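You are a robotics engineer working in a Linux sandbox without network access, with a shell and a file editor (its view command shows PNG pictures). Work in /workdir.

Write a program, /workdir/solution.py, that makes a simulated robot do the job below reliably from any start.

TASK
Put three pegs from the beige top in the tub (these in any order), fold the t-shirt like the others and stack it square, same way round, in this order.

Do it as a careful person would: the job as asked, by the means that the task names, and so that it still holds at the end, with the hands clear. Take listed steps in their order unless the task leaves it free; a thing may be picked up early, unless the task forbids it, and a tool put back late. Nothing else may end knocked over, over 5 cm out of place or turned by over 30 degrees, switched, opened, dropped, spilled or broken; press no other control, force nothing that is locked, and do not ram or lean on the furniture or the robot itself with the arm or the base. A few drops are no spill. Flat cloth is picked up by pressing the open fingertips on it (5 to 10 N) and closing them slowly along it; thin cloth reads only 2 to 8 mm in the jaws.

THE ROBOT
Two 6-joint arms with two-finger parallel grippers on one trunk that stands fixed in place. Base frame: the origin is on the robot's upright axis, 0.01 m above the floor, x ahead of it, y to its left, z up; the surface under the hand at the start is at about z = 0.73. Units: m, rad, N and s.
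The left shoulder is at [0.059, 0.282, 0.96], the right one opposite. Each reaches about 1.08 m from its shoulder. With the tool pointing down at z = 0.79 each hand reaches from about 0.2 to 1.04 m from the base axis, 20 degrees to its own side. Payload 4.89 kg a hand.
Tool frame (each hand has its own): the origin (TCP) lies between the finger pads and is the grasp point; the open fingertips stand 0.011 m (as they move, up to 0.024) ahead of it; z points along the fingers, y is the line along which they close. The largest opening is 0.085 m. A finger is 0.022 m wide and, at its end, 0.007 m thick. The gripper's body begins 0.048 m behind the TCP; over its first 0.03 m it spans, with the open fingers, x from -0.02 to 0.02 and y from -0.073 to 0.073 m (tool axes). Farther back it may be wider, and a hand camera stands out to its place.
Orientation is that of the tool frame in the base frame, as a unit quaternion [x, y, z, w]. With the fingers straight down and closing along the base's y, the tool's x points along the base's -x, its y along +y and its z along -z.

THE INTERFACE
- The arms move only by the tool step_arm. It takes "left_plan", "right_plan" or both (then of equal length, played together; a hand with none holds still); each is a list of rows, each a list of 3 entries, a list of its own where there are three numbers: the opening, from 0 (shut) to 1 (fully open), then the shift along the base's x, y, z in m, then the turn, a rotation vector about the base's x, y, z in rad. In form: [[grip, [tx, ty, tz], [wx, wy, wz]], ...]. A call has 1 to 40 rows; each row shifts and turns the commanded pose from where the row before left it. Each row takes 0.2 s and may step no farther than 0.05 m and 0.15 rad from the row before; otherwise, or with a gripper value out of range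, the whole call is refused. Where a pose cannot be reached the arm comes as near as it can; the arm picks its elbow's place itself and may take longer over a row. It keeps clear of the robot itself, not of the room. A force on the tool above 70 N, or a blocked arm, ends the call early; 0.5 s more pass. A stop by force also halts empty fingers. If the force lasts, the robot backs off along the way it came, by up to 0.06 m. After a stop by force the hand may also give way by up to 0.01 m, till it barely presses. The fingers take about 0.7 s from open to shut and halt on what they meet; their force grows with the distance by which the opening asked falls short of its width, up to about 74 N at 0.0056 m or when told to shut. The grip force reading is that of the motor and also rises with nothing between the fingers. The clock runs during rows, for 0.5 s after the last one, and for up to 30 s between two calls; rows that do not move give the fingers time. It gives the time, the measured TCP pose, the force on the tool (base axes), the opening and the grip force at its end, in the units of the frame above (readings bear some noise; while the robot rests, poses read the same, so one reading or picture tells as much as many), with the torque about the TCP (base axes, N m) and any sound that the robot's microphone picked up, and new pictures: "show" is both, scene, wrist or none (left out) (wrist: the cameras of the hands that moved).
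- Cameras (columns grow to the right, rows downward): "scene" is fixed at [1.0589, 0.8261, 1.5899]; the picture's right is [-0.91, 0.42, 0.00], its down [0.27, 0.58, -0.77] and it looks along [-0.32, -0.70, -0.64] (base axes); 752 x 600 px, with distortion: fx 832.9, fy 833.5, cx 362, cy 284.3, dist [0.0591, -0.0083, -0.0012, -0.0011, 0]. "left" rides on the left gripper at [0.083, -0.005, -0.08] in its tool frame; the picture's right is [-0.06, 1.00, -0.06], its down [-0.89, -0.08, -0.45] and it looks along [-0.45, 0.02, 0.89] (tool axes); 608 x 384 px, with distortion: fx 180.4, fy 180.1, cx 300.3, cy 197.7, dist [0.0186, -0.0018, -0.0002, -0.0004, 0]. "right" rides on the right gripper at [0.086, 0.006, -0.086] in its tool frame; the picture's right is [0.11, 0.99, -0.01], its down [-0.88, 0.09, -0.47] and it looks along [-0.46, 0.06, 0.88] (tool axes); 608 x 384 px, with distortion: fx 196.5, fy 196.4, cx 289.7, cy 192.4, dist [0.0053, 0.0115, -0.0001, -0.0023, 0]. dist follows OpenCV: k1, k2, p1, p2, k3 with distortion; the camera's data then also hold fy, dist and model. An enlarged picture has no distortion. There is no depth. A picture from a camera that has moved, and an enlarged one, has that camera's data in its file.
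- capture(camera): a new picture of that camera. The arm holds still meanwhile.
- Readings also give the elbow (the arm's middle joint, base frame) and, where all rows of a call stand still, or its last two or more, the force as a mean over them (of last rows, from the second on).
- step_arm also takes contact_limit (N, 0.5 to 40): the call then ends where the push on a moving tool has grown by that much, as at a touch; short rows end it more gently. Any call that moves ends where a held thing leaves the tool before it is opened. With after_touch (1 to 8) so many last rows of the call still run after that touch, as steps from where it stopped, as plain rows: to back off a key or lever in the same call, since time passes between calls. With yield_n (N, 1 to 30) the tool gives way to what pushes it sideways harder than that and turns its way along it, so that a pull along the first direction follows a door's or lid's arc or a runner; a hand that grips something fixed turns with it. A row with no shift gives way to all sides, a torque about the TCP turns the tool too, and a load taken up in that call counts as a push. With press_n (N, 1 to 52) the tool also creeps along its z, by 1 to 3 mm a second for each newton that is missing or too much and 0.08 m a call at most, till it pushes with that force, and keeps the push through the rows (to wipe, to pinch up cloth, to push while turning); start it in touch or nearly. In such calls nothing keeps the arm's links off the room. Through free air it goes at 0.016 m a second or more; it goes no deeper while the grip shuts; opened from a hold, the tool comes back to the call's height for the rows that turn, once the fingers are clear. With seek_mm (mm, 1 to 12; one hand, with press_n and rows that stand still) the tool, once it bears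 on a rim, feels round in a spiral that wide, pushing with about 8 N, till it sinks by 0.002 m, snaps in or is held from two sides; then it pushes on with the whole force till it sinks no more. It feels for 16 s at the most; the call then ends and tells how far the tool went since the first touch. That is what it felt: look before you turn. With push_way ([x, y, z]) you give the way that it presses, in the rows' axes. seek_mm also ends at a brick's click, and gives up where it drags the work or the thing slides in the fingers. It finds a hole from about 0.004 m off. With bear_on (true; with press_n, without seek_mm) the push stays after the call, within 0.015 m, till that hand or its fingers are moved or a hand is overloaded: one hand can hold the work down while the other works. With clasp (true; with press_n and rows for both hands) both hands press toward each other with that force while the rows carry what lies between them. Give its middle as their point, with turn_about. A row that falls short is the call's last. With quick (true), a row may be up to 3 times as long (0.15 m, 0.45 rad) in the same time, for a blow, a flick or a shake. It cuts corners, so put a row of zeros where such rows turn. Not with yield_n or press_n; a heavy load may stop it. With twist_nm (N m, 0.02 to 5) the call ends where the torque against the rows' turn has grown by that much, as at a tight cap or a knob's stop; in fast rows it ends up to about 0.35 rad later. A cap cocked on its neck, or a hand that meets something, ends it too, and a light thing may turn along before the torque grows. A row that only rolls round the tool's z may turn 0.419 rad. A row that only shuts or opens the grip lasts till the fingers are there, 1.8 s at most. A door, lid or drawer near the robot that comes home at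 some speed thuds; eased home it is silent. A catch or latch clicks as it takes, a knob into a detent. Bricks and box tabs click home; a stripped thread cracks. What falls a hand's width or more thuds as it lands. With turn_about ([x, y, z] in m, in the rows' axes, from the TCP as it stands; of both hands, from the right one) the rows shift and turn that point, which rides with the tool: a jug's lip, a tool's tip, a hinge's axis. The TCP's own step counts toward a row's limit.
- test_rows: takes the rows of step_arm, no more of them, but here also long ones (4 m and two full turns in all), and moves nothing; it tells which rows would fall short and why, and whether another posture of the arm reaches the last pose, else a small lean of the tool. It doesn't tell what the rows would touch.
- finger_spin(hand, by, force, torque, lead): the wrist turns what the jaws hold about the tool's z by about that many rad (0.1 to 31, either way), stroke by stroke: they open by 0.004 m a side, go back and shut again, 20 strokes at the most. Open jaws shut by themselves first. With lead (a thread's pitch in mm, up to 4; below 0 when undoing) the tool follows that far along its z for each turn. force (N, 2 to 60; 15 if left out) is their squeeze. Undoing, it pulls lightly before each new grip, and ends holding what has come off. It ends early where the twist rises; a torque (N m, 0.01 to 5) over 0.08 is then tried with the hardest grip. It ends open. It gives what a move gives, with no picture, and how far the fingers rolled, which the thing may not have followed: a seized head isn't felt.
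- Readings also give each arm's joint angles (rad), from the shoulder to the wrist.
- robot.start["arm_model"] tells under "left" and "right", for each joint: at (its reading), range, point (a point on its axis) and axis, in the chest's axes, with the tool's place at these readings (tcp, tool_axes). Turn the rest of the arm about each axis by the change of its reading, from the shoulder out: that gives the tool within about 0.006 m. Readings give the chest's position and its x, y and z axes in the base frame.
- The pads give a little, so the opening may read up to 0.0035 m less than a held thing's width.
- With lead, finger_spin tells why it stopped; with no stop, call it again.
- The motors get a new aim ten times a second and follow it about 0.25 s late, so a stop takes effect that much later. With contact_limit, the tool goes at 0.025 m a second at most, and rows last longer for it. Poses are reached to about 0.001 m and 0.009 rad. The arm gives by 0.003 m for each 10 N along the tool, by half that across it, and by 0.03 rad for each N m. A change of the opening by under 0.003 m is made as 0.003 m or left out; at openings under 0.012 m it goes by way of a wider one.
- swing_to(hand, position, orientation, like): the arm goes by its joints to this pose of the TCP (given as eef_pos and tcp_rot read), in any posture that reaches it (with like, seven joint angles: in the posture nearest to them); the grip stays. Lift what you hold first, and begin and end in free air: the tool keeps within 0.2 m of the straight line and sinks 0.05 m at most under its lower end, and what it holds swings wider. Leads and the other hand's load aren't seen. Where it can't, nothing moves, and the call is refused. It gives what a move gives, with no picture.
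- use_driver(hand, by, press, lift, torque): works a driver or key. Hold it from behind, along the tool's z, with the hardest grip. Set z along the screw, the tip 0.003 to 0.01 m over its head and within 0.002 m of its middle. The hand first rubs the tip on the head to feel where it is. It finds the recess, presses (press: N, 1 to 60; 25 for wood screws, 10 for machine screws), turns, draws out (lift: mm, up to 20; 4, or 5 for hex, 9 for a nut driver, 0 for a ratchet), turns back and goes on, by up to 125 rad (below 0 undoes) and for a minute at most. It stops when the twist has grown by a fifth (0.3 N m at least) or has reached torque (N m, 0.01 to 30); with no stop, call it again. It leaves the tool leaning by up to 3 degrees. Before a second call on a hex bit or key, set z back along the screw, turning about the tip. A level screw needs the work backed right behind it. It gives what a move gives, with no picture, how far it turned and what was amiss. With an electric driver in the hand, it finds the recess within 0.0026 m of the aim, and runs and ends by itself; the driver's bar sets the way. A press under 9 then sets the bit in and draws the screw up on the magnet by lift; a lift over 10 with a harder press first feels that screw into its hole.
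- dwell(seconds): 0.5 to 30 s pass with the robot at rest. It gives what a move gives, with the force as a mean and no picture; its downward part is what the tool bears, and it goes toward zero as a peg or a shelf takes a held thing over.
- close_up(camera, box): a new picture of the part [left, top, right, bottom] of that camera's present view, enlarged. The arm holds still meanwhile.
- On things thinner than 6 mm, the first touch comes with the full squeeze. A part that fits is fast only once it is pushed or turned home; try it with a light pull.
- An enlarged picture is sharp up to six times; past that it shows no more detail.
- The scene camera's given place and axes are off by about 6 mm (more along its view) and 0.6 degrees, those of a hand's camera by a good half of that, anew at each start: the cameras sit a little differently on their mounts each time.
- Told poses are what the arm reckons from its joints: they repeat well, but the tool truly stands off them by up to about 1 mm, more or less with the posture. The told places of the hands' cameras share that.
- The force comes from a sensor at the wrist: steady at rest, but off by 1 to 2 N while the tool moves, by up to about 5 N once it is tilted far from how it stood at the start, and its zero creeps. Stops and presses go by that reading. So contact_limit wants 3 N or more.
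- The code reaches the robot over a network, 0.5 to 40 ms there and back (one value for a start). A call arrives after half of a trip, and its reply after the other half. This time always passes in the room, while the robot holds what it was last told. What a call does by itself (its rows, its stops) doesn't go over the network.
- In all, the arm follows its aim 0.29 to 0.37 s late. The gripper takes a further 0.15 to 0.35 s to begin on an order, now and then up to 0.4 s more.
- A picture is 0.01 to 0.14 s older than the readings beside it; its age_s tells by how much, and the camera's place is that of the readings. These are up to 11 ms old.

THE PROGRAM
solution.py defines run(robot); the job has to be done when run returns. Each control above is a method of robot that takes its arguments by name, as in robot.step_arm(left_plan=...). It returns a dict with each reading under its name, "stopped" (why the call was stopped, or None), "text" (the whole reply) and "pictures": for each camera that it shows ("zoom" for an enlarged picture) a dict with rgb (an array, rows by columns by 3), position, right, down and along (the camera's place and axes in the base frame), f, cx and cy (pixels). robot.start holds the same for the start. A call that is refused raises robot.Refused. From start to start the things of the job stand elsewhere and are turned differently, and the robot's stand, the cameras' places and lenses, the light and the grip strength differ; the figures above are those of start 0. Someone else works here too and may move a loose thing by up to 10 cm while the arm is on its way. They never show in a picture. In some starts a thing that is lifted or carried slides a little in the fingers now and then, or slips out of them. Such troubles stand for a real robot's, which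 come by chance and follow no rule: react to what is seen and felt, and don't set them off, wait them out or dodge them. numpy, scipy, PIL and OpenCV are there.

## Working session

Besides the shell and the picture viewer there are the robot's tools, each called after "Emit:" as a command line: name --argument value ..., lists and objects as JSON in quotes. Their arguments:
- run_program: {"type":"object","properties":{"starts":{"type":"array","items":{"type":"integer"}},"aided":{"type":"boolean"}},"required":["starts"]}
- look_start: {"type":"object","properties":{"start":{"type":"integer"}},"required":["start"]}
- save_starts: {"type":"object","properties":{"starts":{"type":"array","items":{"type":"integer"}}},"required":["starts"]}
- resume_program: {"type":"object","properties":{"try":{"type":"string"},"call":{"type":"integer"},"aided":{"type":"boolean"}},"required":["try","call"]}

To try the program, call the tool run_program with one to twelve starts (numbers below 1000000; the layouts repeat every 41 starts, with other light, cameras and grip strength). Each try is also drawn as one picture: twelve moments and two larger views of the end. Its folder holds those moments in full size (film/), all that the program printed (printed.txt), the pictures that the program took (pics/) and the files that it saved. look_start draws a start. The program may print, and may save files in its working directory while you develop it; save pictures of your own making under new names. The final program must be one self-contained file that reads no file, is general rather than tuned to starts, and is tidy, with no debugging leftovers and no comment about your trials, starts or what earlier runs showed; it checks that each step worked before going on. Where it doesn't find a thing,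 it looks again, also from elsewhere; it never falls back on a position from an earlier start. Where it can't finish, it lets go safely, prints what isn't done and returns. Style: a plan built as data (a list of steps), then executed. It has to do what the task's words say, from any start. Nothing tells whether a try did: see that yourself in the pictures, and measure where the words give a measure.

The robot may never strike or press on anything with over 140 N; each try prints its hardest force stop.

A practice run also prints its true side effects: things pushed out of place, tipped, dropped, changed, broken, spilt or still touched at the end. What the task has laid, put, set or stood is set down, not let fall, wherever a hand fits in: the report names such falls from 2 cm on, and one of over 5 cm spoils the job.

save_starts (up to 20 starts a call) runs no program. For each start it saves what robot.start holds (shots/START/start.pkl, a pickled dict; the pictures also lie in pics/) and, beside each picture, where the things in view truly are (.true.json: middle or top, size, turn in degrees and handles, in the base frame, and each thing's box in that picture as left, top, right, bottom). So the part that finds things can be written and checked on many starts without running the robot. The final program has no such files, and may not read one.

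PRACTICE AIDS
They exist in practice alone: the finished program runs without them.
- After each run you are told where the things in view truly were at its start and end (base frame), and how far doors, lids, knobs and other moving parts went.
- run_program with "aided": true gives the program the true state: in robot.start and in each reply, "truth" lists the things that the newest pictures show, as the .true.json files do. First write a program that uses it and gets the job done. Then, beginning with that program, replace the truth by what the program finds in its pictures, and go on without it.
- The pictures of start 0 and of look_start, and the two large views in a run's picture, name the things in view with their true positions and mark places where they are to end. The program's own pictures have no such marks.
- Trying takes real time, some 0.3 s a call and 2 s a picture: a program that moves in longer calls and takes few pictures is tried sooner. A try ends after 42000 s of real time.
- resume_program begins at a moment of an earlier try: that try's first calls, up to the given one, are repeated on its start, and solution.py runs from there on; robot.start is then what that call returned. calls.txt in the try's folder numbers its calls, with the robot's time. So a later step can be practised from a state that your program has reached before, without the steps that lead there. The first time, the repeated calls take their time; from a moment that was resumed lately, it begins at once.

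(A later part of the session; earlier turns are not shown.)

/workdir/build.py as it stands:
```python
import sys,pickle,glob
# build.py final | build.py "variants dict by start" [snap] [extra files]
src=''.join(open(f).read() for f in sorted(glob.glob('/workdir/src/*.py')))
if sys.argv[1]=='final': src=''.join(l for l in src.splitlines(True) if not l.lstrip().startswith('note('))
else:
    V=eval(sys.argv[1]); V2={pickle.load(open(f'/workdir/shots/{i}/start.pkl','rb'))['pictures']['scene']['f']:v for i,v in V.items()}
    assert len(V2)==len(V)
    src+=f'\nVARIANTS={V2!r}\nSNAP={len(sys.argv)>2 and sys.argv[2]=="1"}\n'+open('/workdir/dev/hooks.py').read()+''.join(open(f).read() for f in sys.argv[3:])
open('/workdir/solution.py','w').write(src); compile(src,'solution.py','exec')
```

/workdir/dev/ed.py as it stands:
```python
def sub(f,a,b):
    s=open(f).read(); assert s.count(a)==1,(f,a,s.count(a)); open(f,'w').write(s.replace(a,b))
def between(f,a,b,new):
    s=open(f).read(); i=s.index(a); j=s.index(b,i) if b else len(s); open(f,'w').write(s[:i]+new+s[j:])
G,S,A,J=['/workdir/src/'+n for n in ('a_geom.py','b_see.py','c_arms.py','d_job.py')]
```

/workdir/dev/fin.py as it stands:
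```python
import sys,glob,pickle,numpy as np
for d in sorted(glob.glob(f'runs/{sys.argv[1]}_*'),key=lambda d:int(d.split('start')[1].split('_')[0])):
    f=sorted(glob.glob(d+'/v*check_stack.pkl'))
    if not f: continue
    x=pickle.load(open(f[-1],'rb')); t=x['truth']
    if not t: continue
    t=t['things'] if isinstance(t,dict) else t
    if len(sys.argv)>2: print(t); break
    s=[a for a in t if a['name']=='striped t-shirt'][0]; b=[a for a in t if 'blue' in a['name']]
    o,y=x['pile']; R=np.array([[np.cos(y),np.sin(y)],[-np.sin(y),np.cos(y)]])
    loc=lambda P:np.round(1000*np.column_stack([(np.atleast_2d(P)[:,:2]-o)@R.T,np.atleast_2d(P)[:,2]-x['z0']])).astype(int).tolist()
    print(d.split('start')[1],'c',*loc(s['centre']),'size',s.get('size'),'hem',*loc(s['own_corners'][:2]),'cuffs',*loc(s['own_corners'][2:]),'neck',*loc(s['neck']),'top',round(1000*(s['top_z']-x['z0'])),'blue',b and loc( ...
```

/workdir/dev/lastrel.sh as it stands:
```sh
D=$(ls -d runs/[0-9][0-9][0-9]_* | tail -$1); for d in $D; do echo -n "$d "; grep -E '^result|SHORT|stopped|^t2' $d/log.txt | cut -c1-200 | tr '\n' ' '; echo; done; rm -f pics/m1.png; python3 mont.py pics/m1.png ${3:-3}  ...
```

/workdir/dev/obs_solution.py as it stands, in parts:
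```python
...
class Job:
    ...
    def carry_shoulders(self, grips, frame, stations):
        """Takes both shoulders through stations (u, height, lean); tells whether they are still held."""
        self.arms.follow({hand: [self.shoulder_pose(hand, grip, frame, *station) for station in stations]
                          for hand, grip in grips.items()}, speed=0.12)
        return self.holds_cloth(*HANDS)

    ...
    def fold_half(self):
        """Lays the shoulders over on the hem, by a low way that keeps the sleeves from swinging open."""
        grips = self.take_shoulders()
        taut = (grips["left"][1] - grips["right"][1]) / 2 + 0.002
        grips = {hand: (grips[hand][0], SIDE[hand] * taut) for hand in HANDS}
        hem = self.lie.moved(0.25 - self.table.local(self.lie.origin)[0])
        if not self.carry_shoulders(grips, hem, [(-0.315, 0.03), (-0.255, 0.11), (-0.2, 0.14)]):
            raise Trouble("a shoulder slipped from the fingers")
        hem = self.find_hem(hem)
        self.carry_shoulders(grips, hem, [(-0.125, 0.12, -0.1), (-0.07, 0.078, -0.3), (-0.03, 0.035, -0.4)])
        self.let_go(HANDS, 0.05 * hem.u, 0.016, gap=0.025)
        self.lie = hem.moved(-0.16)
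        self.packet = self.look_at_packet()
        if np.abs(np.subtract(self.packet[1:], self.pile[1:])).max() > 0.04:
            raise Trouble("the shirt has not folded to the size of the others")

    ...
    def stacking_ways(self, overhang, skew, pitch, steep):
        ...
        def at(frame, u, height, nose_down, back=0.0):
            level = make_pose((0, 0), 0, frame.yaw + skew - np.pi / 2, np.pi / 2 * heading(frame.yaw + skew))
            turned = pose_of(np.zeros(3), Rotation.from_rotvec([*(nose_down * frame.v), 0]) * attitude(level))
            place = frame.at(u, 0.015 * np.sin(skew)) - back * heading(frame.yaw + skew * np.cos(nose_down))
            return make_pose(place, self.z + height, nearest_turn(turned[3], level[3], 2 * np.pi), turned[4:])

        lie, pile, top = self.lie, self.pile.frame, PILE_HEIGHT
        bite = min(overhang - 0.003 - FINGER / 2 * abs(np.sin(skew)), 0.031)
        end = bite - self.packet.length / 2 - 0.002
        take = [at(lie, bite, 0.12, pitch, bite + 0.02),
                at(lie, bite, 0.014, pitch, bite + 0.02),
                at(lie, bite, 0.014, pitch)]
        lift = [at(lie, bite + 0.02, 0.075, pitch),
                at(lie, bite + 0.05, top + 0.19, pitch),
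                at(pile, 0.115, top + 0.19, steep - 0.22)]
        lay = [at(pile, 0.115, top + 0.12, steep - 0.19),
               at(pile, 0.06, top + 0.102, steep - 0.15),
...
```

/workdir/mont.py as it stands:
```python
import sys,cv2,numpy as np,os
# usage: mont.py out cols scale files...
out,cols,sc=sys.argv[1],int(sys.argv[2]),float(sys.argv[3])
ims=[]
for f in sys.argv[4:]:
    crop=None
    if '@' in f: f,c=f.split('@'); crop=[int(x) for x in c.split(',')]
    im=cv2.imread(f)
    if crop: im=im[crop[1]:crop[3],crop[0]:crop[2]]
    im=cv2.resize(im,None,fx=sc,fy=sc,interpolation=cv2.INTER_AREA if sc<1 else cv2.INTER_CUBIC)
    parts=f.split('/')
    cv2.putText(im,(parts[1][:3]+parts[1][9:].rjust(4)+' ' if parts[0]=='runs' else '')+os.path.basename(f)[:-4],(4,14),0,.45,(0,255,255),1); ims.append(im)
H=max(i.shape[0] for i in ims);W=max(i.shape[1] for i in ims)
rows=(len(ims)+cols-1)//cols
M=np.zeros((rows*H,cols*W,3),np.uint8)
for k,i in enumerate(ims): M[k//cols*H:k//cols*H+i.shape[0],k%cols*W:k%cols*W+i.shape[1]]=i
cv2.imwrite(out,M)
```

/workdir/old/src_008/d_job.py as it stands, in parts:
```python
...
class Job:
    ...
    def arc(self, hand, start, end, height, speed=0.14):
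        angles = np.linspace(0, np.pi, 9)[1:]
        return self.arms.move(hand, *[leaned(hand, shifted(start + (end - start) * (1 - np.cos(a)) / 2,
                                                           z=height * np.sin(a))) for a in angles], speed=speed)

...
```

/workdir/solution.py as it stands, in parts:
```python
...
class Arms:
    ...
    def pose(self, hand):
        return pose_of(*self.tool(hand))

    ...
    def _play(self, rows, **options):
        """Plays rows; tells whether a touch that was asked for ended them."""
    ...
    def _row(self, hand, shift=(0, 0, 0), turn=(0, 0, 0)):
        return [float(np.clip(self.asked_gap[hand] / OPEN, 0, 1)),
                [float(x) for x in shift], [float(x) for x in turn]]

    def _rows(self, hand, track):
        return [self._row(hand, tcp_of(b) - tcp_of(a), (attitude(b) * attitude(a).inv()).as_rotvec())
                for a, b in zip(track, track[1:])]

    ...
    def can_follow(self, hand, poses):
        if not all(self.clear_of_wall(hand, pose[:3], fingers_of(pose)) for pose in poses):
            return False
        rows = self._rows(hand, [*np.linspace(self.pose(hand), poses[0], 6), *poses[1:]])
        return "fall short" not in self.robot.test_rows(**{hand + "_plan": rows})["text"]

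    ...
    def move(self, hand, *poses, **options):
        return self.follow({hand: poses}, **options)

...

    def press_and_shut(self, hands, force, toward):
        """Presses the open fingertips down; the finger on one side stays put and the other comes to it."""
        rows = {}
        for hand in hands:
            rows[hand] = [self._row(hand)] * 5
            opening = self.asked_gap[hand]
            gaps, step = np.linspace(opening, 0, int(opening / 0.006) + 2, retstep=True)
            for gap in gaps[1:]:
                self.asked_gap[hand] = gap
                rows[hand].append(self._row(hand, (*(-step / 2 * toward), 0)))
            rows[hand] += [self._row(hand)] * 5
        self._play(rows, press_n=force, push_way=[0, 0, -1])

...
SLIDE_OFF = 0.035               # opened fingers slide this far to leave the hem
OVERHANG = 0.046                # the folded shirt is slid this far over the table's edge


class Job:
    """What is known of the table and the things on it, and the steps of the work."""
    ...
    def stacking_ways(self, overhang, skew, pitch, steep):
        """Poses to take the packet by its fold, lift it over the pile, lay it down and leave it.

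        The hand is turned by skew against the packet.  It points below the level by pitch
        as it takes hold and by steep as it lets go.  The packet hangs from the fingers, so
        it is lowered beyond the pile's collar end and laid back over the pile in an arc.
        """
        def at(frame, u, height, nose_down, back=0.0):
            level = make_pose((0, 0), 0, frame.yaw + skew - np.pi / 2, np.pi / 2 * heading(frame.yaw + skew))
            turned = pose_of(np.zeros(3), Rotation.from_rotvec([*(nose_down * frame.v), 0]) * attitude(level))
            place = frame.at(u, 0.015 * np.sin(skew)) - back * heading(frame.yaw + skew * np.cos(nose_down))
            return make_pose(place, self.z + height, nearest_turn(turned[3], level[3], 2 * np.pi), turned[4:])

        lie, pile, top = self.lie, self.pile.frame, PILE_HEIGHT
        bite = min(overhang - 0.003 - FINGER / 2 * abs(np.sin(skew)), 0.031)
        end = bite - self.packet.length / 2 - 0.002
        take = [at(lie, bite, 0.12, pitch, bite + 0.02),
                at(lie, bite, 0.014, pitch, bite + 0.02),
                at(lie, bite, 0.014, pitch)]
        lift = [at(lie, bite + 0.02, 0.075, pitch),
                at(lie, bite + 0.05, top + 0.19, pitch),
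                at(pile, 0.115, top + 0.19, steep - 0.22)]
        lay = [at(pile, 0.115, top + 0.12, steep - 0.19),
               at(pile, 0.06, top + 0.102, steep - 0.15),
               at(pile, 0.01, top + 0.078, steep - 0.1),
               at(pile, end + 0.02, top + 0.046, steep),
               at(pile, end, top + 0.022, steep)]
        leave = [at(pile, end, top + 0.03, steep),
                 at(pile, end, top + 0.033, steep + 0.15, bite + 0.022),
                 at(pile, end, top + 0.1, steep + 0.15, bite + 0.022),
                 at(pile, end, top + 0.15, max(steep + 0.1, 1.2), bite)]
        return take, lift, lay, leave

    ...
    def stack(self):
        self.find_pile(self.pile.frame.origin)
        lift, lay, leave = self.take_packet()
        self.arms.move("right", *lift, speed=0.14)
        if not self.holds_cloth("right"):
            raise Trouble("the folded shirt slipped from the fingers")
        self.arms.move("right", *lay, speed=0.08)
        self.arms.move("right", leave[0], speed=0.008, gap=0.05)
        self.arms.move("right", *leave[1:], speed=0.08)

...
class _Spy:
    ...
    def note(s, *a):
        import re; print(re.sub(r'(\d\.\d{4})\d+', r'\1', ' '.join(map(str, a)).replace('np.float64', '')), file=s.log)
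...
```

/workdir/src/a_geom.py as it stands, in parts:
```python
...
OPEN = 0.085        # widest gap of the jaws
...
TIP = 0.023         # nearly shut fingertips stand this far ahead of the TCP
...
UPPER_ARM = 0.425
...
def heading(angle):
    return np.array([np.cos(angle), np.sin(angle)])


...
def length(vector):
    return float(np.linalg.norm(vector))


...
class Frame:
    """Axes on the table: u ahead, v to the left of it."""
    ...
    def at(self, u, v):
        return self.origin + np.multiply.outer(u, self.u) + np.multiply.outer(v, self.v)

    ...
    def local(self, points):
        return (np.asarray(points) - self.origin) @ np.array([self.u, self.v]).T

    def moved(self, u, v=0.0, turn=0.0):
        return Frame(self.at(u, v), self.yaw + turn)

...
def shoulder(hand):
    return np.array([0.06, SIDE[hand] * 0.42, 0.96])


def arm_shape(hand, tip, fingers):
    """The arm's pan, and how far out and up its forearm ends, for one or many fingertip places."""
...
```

View /workdir/pics/m0.png

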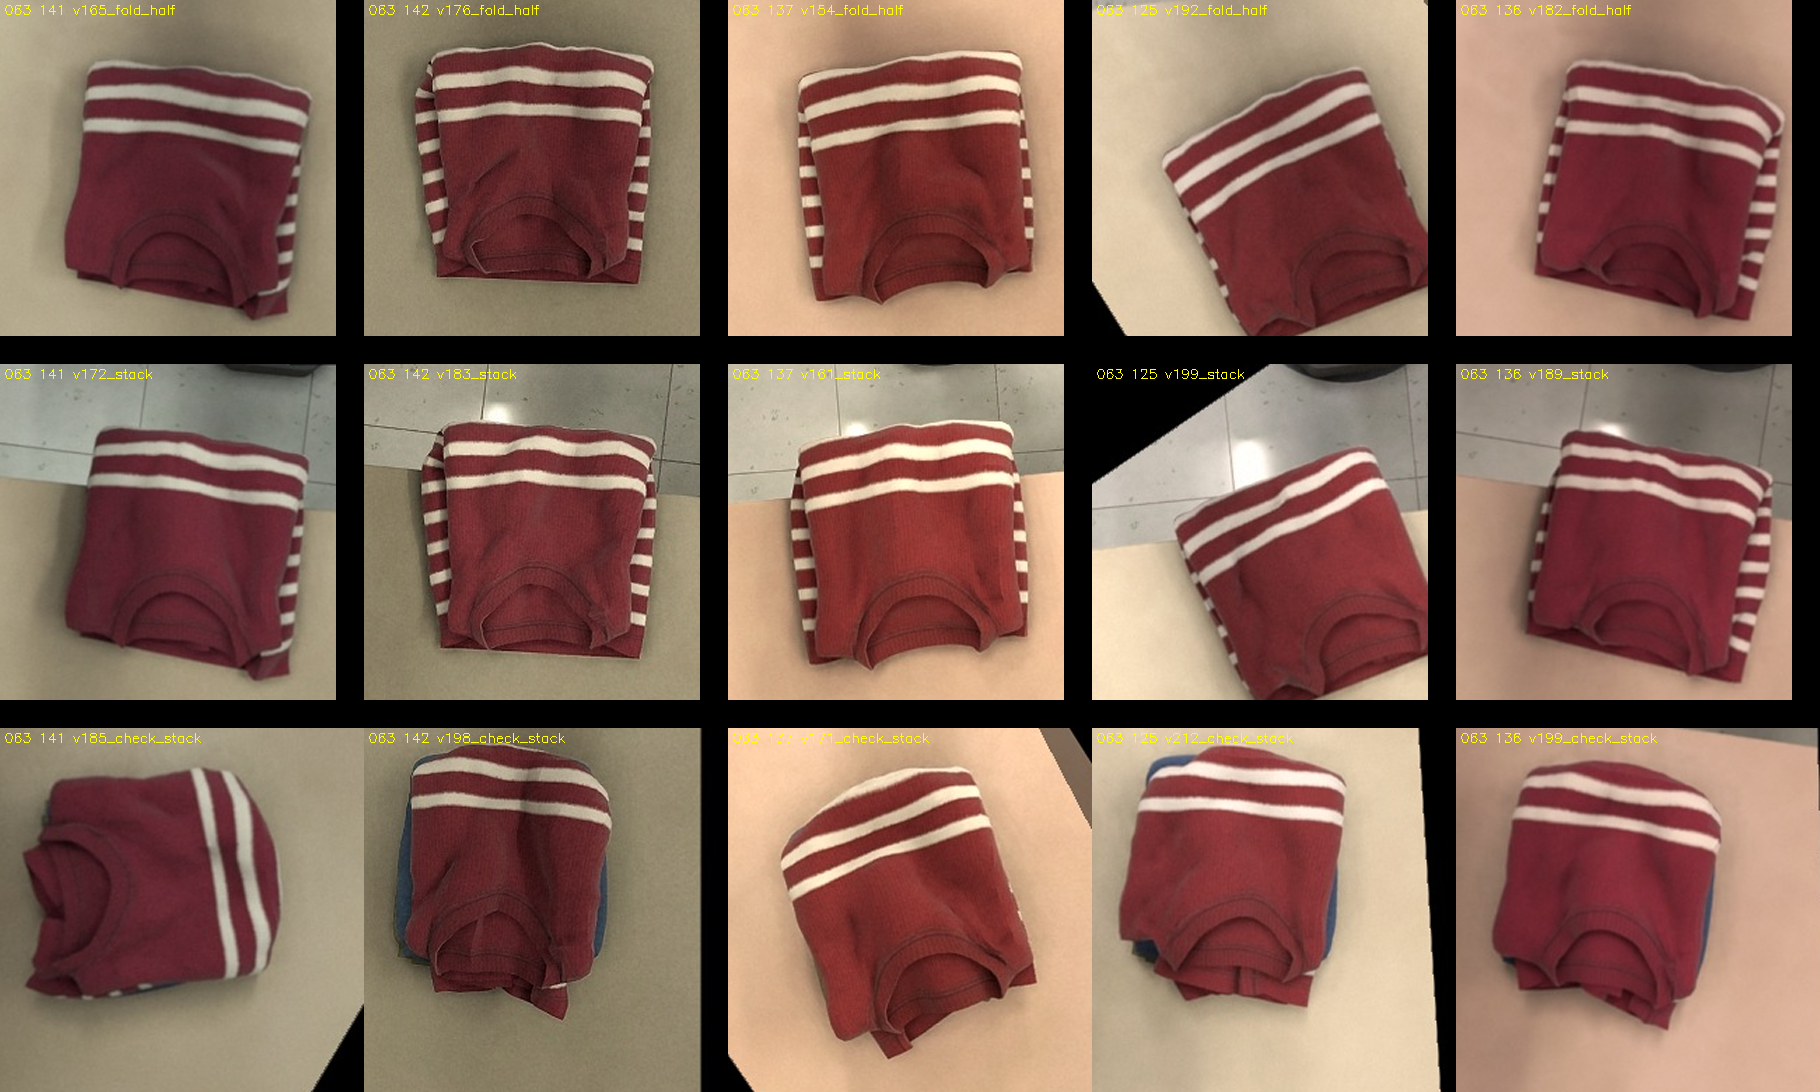

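```bash
cd /workdir && python3 - <<'E'
exec(open('dev/ed.py').read())
sub(J,"abs(np.sin(skew)), 0.031)","abs(np.sin(skew)), 0.042)")
between(J,"        leave = [at(pile, end, top + 0.03, steep),","        return take, lift, lay, leave",'''        ahead, high = end + PARTED / 2 * np.sin(steep), top + 0.022 + PARTED / 2 * max(np.cos(steep), 0.3)
        back, up = (bite + 0.025) * heading(min(steep, 1.3))
        leave = [at(pile, ahead, high, steep),
                 at(pile, ahead, high + up, steep, back),
                 at(pile, ahead, top + 0.15, max(steep, 1.2), back)]
''')
sub(J,'''        it is lowered beyond the pile's collar end and laid back over the pile in an arc.
''','''        it is lowered beyond the pile's collar end and laid back over the pile in an arc.
        Cloth bulges round the lower finger, so that one stays put as the jaws part and is
        then drawn out along its length.
''')
sub(J,'''        self.arms.move("right", leave[0], speed=0.008, gap=0.05)
''','''        self.arms.open_while_moving("right", leave[0], PARTED)
''')
sub(J,'''OVERHANG = 0.046                # the folded shirt is slid this far over the table's edge
''','''OVERHANG = 0.046                # the folded shirt is slid this far over the table's edge
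PARTED = 0.05                   # the jaws part this far to leave it on the pile
''')
sub(A,'''    def press_and_shut(self''','''    def open_while_moving(self, hand, pose, gap):
        """Opens the jaws in step with a short move, so that one finger can stay where it is."""
        rows = [self._row(hand), *self._rows(hand, np.linspace(self.pose(hand), pose, 7))]
        for index, row in enumerate(rows):
            row[0] = min((index + 2) / len(rows), 1.0) * gap / OPEN
        self.asked_gap[hand] = gap
        self._play({hand: rows})

    def press_and_shut(self''')
E
cat > dev/steep.py <<'E'
def _cw(self, overhang):
    choices = product(np.arange(-3, 3) * 0.15, (0.12, 0.27, 0.42), (0.44, 0.8, 1.1, 1.3, 1.5, 1.65, 1.8))
    for choice in sorted(choices, key=lambda choice: np.abs(np.subtract(choice,[0,0,STEEP])) @ [1, 1.1, 0.7]):
        ways = self.stacking_ways(overhang, *choice)
        if self.arms.can_follow("right", [pose for way in ways for pose in way]):
            note("choice", choice, overhang)
            return ways
Job.choose_ways=_cw
Job.stand_clear=lambda j:None
E
rm -f runs/B0*; for s in 138 140 141 142 125 137; do ln -s 063_start$s runs/B01_start$s; done; X=dev/steep.py python3 rs.py B01 stack "{'all':{}}" 0; echo "STEEP=1.3" >> solution.py
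python3 - <<'E'
import numpy as np,re
exec(open('/workdir/src/a_geom.py').read())
log=open('/workdir/runs/063_start138/log.txt').read(); fv=float(re.search(r'fence \[ *\S+ +([-\d.]+)',log)[1])
fence=Frame((.633,-.153),-.0052).moved(.25,fv,np.pi/2)
f=np.array([*np.cos(1.5)*heading(1.17),-np.sin(1.5)]); tip=np.array([.8234,-.5899,.8362])+TIP*f
pan,out,_=arm_shape('right',tip,f); print('\nmargin at block',fence.local(shoulder('right')[:2]+max(out,UPPER_ARM)*heading(pan))[0])
E
```

```text
B01_start125 192; B01_start137 154; B01_start138 145; B01_start140 140; B01_start141 165; B01_start142 176; 
margin at block 0.039740097865975245
```

Emit:
resume_program --try "063_start142" --call 176 --aided true

```text
start 142: the program ran to its end; ended at 389 s after 30 calls; force stops 0; side effects: none; picture: runs/088_start142/film.png
truly, at the start (base frame, m): peg middle [0.704, 0.102, 0.739], turned -94.0 degrees; shirt tub top [0.892, 0.086, 0.737], turned -111.0 degrees; peg middle [0.755, 0.018, 0.739], turned -101.0 degrees; peg middle [0.783, 0.165, 0.739], turned -97.0 degrees; striped t-shirt middle [0.838, -0.217, 0.736], its own corners (two of the hem, then the upper outer ends) [[0.658, -0.079, 0.736], [0.653, -0.348, 0.738], [0.922, -0.427, 0.737], [0.929, -0.009, 0.737]], the middle of its top edge [0.998, -0.219, 0.735], 100% lying open; tub middle [0.892, 0.086, 0.748], turned -111.0 degrees; folded blue t-shirt middle [0.807, -0.579, 0.763]
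truly, at the end (base frame, m): peg middle [0.916, 0.079, 0.742], turned -111.0 degrees; shirt tub top [0.892, 0.086, 0.737], turned -111.0 degrees; peg middle [0.895, 0.085, 0.742], turned -111.0 degrees; peg middle [0.872, 0.093, 0.742], turned -111.0 degrees; striped t-shirt middle [0.799, -0.581, 0.79], its own corners (two of the hem, then the upper outer ends) [[0.908, -0.549, 0.77], [0.834, -0.619, 0.774], [0.758, -0.634, 0.785], [0.79, -0.618, 0.802]], the middle of its top edge [0.882, -0.586, 0.801], 22% lying open; folded blue t-shirt middle [0.807, -0.579, 0.762]; folded green t-shirt middle [0.813, -0.584, 0.743]
The shirt is stacked, its edges within 15 mm of the pile's.
```

Emit:
resume_program --try "063_start141" --call 165 --aided true

```text
start 141: the program ran to its end; ended at 354 s after 22 calls; force stops 0; side effects: none; picture: runs/089_start141/film.png
truly, at the start (base frame, m): peg middle [0.774, -0.02, 0.745], turned -108.0 degrees; shirt tub top [0.886, 0.055, 0.745], turned -101.0 degrees; peg middle [0.786, 0.127, 0.745], turned -103.0 degrees; peg middle [0.72, -0.012, 0.745], turned -88.0 degrees; striped t-shirt middle [0.826, -0.226, 0.744], its own corners (two of the hem, then the upper outer ends) [[0.651, -0.094, 0.742], [0.646, -0.362, 0.743], [0.818, -0.316, 0.759], [0.923, -0.025, 0.743]], the middle of its top edge [0.988, -0.237, 0.743], 95% lying open; tub middle [0.886, 0.055, 0.757], turned -101.0 degrees
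truly, at the end (base frame, m): peg middle [0.912, 0.052, 0.749], turned -101.0 degrees; shirt tub top [0.886, 0.055, 0.745], turned -101.0 degrees; peg middle [0.889, 0.057, 0.749], turned -101.0 degrees; peg middle [0.865, 0.059, 0.749], turned -102.0 degrees; striped t-shirt middle [0.837, -0.569, 0.796], its own corners (two of the hem, then the upper outer ends) [[0.912, -0.667, 0.777], [0.817, -0.654, 0.798], [0.848, -0.595, 0.792], [0.797, -0.565, 0.801]], the middle of its top edge [0.84, -0.647, 0.806], 26% lying open; folded blue t-shirt middle [0.843, -0.58, 0.769]; folded green t-shirt middle [0.839, -0.588, 0.75]
The shirt is stacked, its edges within 14 mm of the pile's.
```

Emit:
resume_program --try "063_start125" --call 192 --aided true

```text
start 125: the program ran to its end; ended at 399 s after 24 calls; force stops 0; side effects: none; picture: runs/090_start125/film.png
truly, at the start (base frame, m): peg middle [0.736, 0.294, 0.745], turned -74.0 degrees; shirt tub top [0.849, 0.237, 0.744], turned -73.0 degrees; peg middle [0.755, 0.113, 0.745], turned -112.0 degrees; peg middle [0.692, 0.266, 0.745], turned -59.0 degrees; striped t-shirt middle [0.856, -0.065, 0.742], its own corners (two of the hem, then the upper outer ends) [[0.652, 0.033, 0.742], [0.703, -0.231, 0.745], [0.982, -0.253, 0.743], [0.902, 0.157, 0.743]], the middle of its top edge [1.014, -0.034, 0.742], 100% lying open; tub middle [0.849, 0.237, 0.756], turned -73.0 degrees; folded blue t-shirt middle [0.807, -0.353, 0.769]; folded green t-shirt middle [0.813, -0.359, 0.75]
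truly, at the end (base frame, m): peg middle [0.875, 0.242, 0.749], turned -74.0 degrees; shirt tub top [0.849, 0.237, 0.744], turned -73.0 degrees; peg middle [0.854, 0.237, 0.749], turned -74.0 degrees; peg middle [0.829, 0.228, 0.749], turned -74.0 degrees; striped t-shirt middle [0.791, -0.351, 0.794], its own corners (two of the hem, then the upper outer ends) [[0.897, -0.329, 0.796], [0.857, -0.375, 0.78], [0.819, -0.343, 0.792], [0.781, -0.397, 0.797]], the middle of its top edge [0.87, -0.357, 0.808], 26% lying open; folded blue t-shirt middle [0.806, -0.353, 0.768]; folded green t-shirt middle [0.813, -0.359, 0.749]
The shirt is stacked, its edges within 9 mm of the pile's.
```

Emit:
resume_program --try "063_start140" --call 140 --aided true

```text
start 140: the program ran to its end; ended at 306 s after 19 calls; force stops 0; side effects: none; picture: runs/091_start140/film.png
truly, at the start (base frame, m): peg middle [0.692, 0.046, 0.749], turned -64.0 degrees; shirt tub top [0.888, 0.16, 0.748], turned -97.0 degrees; peg middle [0.762, 0.155, 0.749], turned -92.0 degrees; peg middle [0.796, 0.067, 0.749], turned -92.0 degrees; striped t-shirt middle [0.875, -0.132, 0.747], its own corners (two of the hem, then the upper outer ends) [[0.682, -0.02, 0.746], [0.71, -0.287, 0.748], [0.926, -0.225, 0.769], [0.944, 0.081, 0.747]], the middle of its top edge [1.035, -0.121, 0.745], 100% lying open; folded blue t-shirt middle [0.899, -0.452, 0.773]; folded green t-shirt middle [0.9, -0.46, 0.753]; tub middle [0.888, 0.16, 0.76], turned -97.0 degrees
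truly, at the end (base frame, m): peg middle [0.914, 0.157, 0.753], turned -98.0 degrees; shirt tub top [0.889, 0.16, 0.748], turned -97.0 degrees; peg middle [0.893, 0.159, 0.753], turned -97.0 degrees; peg middle [0.869, 0.161, 0.753], turned -98.0 degrees; striped t-shirt middle [0.895, -0.438, 0.798], its own corners (two of the hem, then the upper outer ends) [[0.999, -0.47, 0.797], [0.927, -0.501, 0.784], [0.933, -0.438, 0.794], [0.862, -0.479, 0.794]], the middle of its top edge [0.955, -0.498, 0.807], 26% lying open; folded blue t-shirt middle [0.899, -0.451, 0.772]; folded green t-shirt middle [0.9, -0.46, 0.753]
The shirt is stacked, its edges within 9 mm of the pile's.
```

```bash
cd /workdir && sed -i 's/\^t2/^t2|^choice/' dev/lastrel.sh; bash dev/lastrel.sh 4 1.2 4; for r in 088 089 090 091; do python3 dev/fin.py $r; done
```

```text
runs/088_start142 [6] stack/take_packet/slide t=351.7 w=19 | r [0.7819, -0.1926, 0.761] F[0.0, 0.2, 2.3] g0.0704 0.3 stopped in row 10 (right hand): the force on the tool changed by as much as was asked; the commanded  choice ((-0.3), 0.12, 1.3) 0.0398 result [0.189 0.133] [ 3. 15. -7. -1.] 0.03 pile [0.17  0.152] 
runs/089_start141 [6] stack/take_packet/slide t=320.2 w=19 | r [0.7879, -0.2172, 0.7664] F[-0.6, -0.1, 1.5] g0.07 0.5 stopped in row 11 (right hand): the force on the tool changed by as much as was asked; the commanded choice ((-0.15), 0.12, 1.3) 0.0403 result [0.166 0.148] [ 5.  8. 14.  6.] -0.15 pile [0.165 0.149] 
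runs/090_start125 [6] stack/take_packet/slide t=368.8 w=19 | r [0.8008, -0.0259, 0.7654] F[-0.9, 0.1, 2.3] g0.0699 0.7 stopped in row 11 (right hand): the force on the tool changed by as much as was asked; the commande choice ((0.0), 0.27, 1.3) 0.0320 result [0.18  0.149] [9. 5. 7. 5.] -0.07 pile [0.168 0.151] 
runs/091_start140 [6] stack/take_packet/slide t=274.2 w=24 | r [0.8398, -0.1009, 0.7701] F[-0.2, 0.5, 3.1] g0.0703 0.1 stopped in row 11 (right hand): the force on the tool changed by as much as was asked; the commande choice ((0.0), 0.12, 1.3) 0.0433 result [0.166 0.149] [-3. -1. -1.  9.] -0.05 pile [0.169 0.152] 
142 c [-7, -2, 57] size None hem [102, 33, 37] [29, -39, 41] cuffs [-46, -56, 52] [-15, -39, 69] neck [76, -5, 68] top 86 blue [[1, 1, 29]]
141 c [-12, -2, 55] size None hem [97, 55, 36] [69, -36, 57] cuffs [16, 4, 51] [-22, -41, 60] neck [66, -12, 65] top 88 blue [[0, 2, 28]]
125 c [-13, 2, 54] size None hem [91, 30, 56] [54, -18, 40] cuffs [14, 11, 52] [-21, -45, 57] neck [66, 1, 68] top 82 blue [[2, 1, 28]]
140 c [-11, 5, 54] size None hem [86, 54, 53] [55, -18, 40] cuffs [16, 32, 50] [-7, -47, 50] neck [73, 4, 63] top 88 blue [[0, -1, 28]]
```

View /workdir/pics/m1.png

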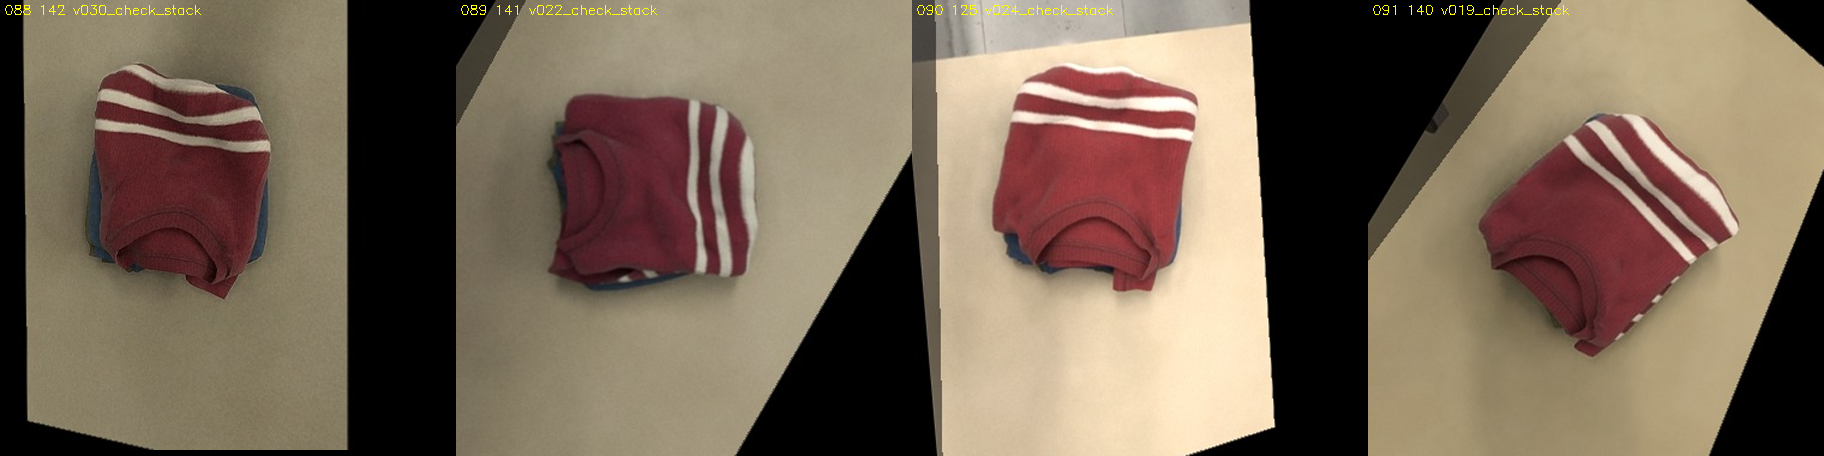

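```bash
cd /workdir && python3 - <<'E'
exec(open('dev/ed.py').read())
sub(J,'''               at(pile, end + 0.02, top + 0.046, steep),
               at(pile, end, top + 0.022, steep)]''','''               at(pile, end + 0.02, top + 0.046, steep),
               at(pile, end - 0.012, top + 0.022, steep),
               at(pile, end, top + 0.022, steep)]''')
sub(J,'''        take = [at(lie, bite, 0.12''','''        beyond = 0.115 + 0.035 * max(steep - 0.8, 0)
        take = [at(lie, bite, 0.12''')
sub(J,"at(pile, 0.115, top + 0.19","at(pile, beyond, top + 0.19")
sub(J,"at(pile, 0.115, top + 0.12","at(pile, beyond, top + 0.12")
E
sed -i 's/|stopped|/|blocked|/' dev/lastrel.sh
X=dev/steep.py python3 rs.py B01 stack "{'all':{}}" 0; echo "STEEP=0" >> solution.py
```

```text
B01_start125 192; B01_start137 154; B01_start138 145; B01_start140 140; B01_start141 165; B01_start142 176; 
```

Emit:
resume_program --try "063_start142" --call 176 --aided true

```text
start 142: the program ran to its end; ended at 390 s after 24 calls; force stops 0; side effects: none; picture: runs/092_start142/film.png
truly, at the start (base frame, m): peg middle [0.704, 0.102, 0.739], turned -94.0 degrees; shirt tub top [0.892, 0.086, 0.737], turned -111.0 degrees; peg middle [0.755, 0.018, 0.739], turned -101.0 degrees; peg middle [0.783, 0.165, 0.739], turned -97.0 degrees; striped t-shirt middle [0.838, -0.217, 0.736], its own corners (two of the hem, then the upper outer ends) [[0.658, -0.079, 0.736], [0.653, -0.348, 0.738], [0.922, -0.427, 0.737], [0.929, -0.009, 0.737]], the middle of its top edge [0.998, -0.219, 0.735], 100% lying open; tub middle [0.892, 0.086, 0.748], turned -111.0 degrees; folded blue t-shirt middle [0.807, -0.579, 0.763]
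truly, at the end (base frame, m): peg middle [0.916, 0.079, 0.742], turned -111.0 degrees; shirt tub top [0.892, 0.086, 0.737], turned -111.0 degrees; peg middle [0.895, 0.085, 0.742], turned -111.0 degrees; peg middle [0.872, 0.093, 0.742], turned -111.0 degrees; striped t-shirt middle [0.793, -0.577, 0.788], its own corners (two of the hem, then the upper outer ends) [[0.896, -0.555, 0.785], [0.888, -0.608, 0.787], [0.755, -0.618, 0.782], [0.78, -0.62, 0.799]], the middle of its top edge [0.866, -0.59, 0.799], 25% lying open; folded blue t-shirt middle [0.806, -0.579, 0.762]; folded green t-shirt middle [0.813, -0.584, 0.743]
The shirt is stacked, its edges within 10 mm of the pile's.
```

Emit:
resume_program --try "063_start141" --call 165 --aided true

```text
start 141: the program ran to its end; ended at 355 s after 22 calls; force stops 0; side effects: none; picture: runs/093_start141/film.png
truly, at the start (base frame, m): peg middle [0.774, -0.02, 0.745], turned -108.0 degrees; shirt tub top [0.886, 0.055, 0.745], turned -101.0 degrees; peg middle [0.786, 0.127, 0.745], turned -103.0 degrees; peg middle [0.72, -0.012, 0.745], turned -88.0 degrees; striped t-shirt middle [0.826, -0.226, 0.744], its own corners (two of the hem, then the upper outer ends) [[0.651, -0.094, 0.742], [0.646, -0.362, 0.743], [0.818, -0.316, 0.759], [0.923, -0.025, 0.743]], the middle of its top edge [0.988, -0.237, 0.743], 95% lying open; tub middle [0.886, 0.055, 0.757], turned -101.0 degrees
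truly, at the end (base frame, m): peg middle [0.912, 0.052, 0.749], turned -101.0 degrees; shirt tub top [0.886, 0.055, 0.745], turned -101.0 degrees; peg middle [0.889, 0.057, 0.749], turned -101.0 degrees; peg middle [0.865, 0.059, 0.749], turned -102.0 degrees; striped t-shirt middle [0.84, -0.568, 0.797], its own corners (two of the hem, then the upper outer ends) [[0.928, -0.667, 0.785], [0.854, -0.645, 0.799], [0.858, -0.596, 0.79], [0.799, -0.564, 0.811]], the middle of its top edge [0.848, -0.638, 0.804], 28% lying open; folded blue t-shirt middle [0.843, -0.581, 0.769]; folded green t-shirt middle [0.839, -0.588, 0.75]
The shirt is stacked, its edges within 16 mm of the pile's.
```

Emit:
resume_program --try "063_start125" --call 192 --aided true

```text
start 125: the program ran to its end; ended at 404 s after 22 calls; force stops 0; side effects: none; picture: runs/094_start125/film.png
truly, at the start (base frame, m): peg middle [0.736, 0.294, 0.745], turned -74.0 degrees; shirt tub top [0.849, 0.237, 0.744], turned -73.0 degrees; peg middle [0.755, 0.113, 0.745], turned -112.0 degrees; peg middle [0.692, 0.266, 0.745], turned -59.0 degrees; striped t-shirt middle [0.856, -0.065, 0.742], its own corners (two of the hem, then the upper outer ends) [[0.652, 0.033, 0.742], [0.703, -0.231, 0.745], [0.982, -0.253, 0.743], [0.902, 0.157, 0.743]], the middle of its top edge [1.014, -0.034, 0.742], 100% lying open; tub middle [0.849, 0.237, 0.756], turned -73.0 degrees; folded blue t-shirt middle [0.807, -0.353, 0.769]; folded green t-shirt middle [0.813, -0.359, 0.75]
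truly, at the end (base frame, m): peg middle [0.875, 0.242, 0.749], turned -74.0 degrees; shirt tub top [0.849, 0.237, 0.744], turned -73.0 degrees; peg middle [0.854, 0.237, 0.749], turned -74.0 degrees; peg middle [0.829, 0.228, 0.749], turned -74.0 degrees; striped t-shirt middle [0.793, -0.352, 0.793], its own corners (two of the hem, then the upper outer ends) [[0.887, -0.34, 0.796], [0.892, -0.387, 0.791], [0.815, -0.34, 0.788], [0.782, -0.395, 0.797]], the middle of its top edge [0.865, -0.352, 0.797], 27% lying open; folded blue t-shirt middle [0.804, -0.352, 0.768]; folded green t-shirt middle [0.812, -0.359, 0.749]
The shirt is stacked, its edges within 12 mm of the pile's.
```

Emit:
resume_program --try "063_start140" --call 140 --aided true

```text
start 140: the program ran to its end; ended at 307 s after 19 calls; force stops 0; side effects: none; picture: runs/095_start140/film.png
truly, at the start (base frame, m): peg middle [0.692, 0.046, 0.749], turned -64.0 degrees; shirt tub top [0.888, 0.16, 0.748], turned -97.0 degrees; peg middle [0.762, 0.155, 0.749], turned -92.0 degrees; peg middle [0.796, 0.067, 0.749], turned -92.0 degrees; striped t-shirt middle [0.875, -0.132, 0.747], its own corners (two of the hem, then the upper outer ends) [[0.682, -0.02, 0.746], [0.71, -0.287, 0.748], [0.926, -0.225, 0.769], [0.944, 0.081, 0.747]], the middle of its top edge [1.035, -0.121, 0.745], 100% lying open; folded blue t-shirt middle [0.899, -0.452, 0.773]; folded green t-shirt middle [0.9, -0.46, 0.753]; tub middle [0.888, 0.16, 0.76], turned -97.0 degrees
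truly, at the end (base frame, m): peg middle [0.914, 0.157, 0.753], turned -98.0 degrees; shirt tub top [0.889, 0.16, 0.748], turned -97.0 degrees; peg middle [0.893, 0.159, 0.753], turned -97.0 degrees; peg middle [0.869, 0.161, 0.753], turned -98.0 degrees; striped t-shirt middle [0.894, -0.437, 0.799], its own corners (two of the hem, then the upper outer ends) [[0.977, -0.474, 0.798], [0.94, -0.531, 0.794], [0.934, -0.433, 0.798], [0.866, -0.478, 0.804]], the middle of its top edge [0.957, -0.484, 0.804], 26% lying open; folded blue t-shirt middle [0.899, -0.451, 0.772]; folded green t-shirt middle [0.9, -0.46, 0.753]
The shirt is stacked, its edges within 12 mm of the pile's.
```

```bash
cd /workdir && bash dev/lastrel.sh 4 1.2 4; for r in 092 093 094 095; do python3 dev/fin.py $r; done
```

```text
runs/092_start142 choice ((-0.3), 0.12, 0.44) 0.0391 result [0.187 0.138] [10.  9. -2.  1.] -0.06 pile [0.17  0.152] 
runs/093_start141 choice ((0.0), 0.27, 0.44) 0.0398 result [0.19 0.15] [16. 11.  7.  5.] -0.04 pile [0.165 0.149] 
runs/094_start125 choice ((0.0), 0.27, 0.44) 0.0323 result [0.184 0.143] [12.  3.  5. -1.] -0.05 pile [0.168 0.151] 
runs/095_start140 choice ((0.0), 0.12, 0.44) 0.0435 result [0.178 0.146] [12. -1. -6.  7.] 0.02 pile [0.169 0.152] 
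142 c [-13, 2, 55] size None hem [90, 26, 52] [83, -27, 54] cuffs [-50, -40, 49] [-25, -42, 66] neck [61, -10, 66] top 78 blue [[0, 0, 29]]
141 c [-12, 1, 56] size None hem [100, 71, 44] [66, 2, 58] cuffs [18, 14, 49] [-23, -39, 70] neck [58, -3, 63] top 80 blue [[1, 2, 28]]
125 c [-11, 1, 53] size None hem [82, 19, 56] [90, -28, 51] cuffs [10, 14, 48] [-20, -43, 57] neck [60, 5, 57] top 77 blue [[0, 1, 28]]
140 c [-13, 5, 55] size None hem [72, 36, 54] [85, -30, 50] cuffs [13, 36, 54] [-5, -44, 60] neck [65, 15, 60] top 78 blue [[0, -1, 28]]
```

View /workdir/pics/m1.png

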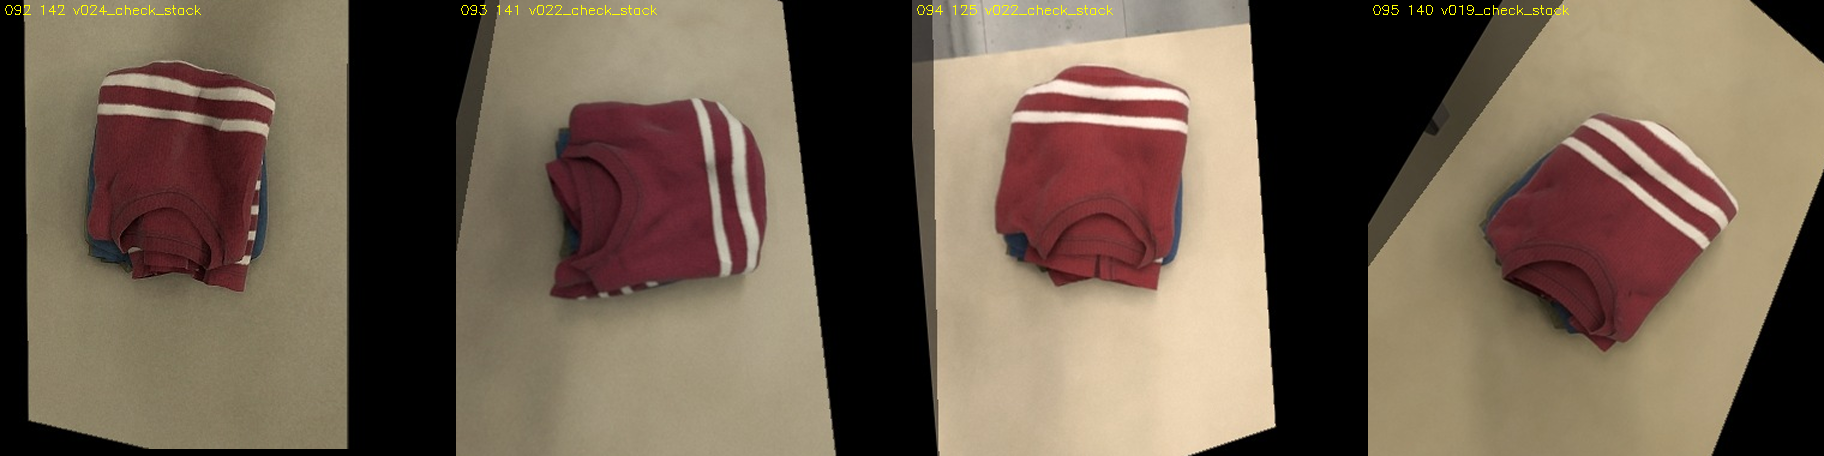

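```bash
cd /workdir && python3 - <<'E'
exec(open('dev/ed.py').read())
sub(J,'''               at(pile, end - 0.012, top + 0.022, steep),
''','')
sub(J,"self.packet.length / 2 - 0.002","self.packet.length / 2 - 0.004")
sub(J,'''        self.carry_shoulders(grips, hem, [(-0.125, 0.12, -0.1), (-0.07, 0.078, -0.3), (-0.03, 0.035, -0.4)])
''','''        self.carry_shoulders(grips, hem, [(-0.125, 0.122, -0.1), (-0.068, 0.086, -0.3),
                                          (-0.032, 0.054, -0.4), (-0.024, 0.035, -0.4)])
''')
E
python3 build.py "{}"
```

```text
(no output)
```

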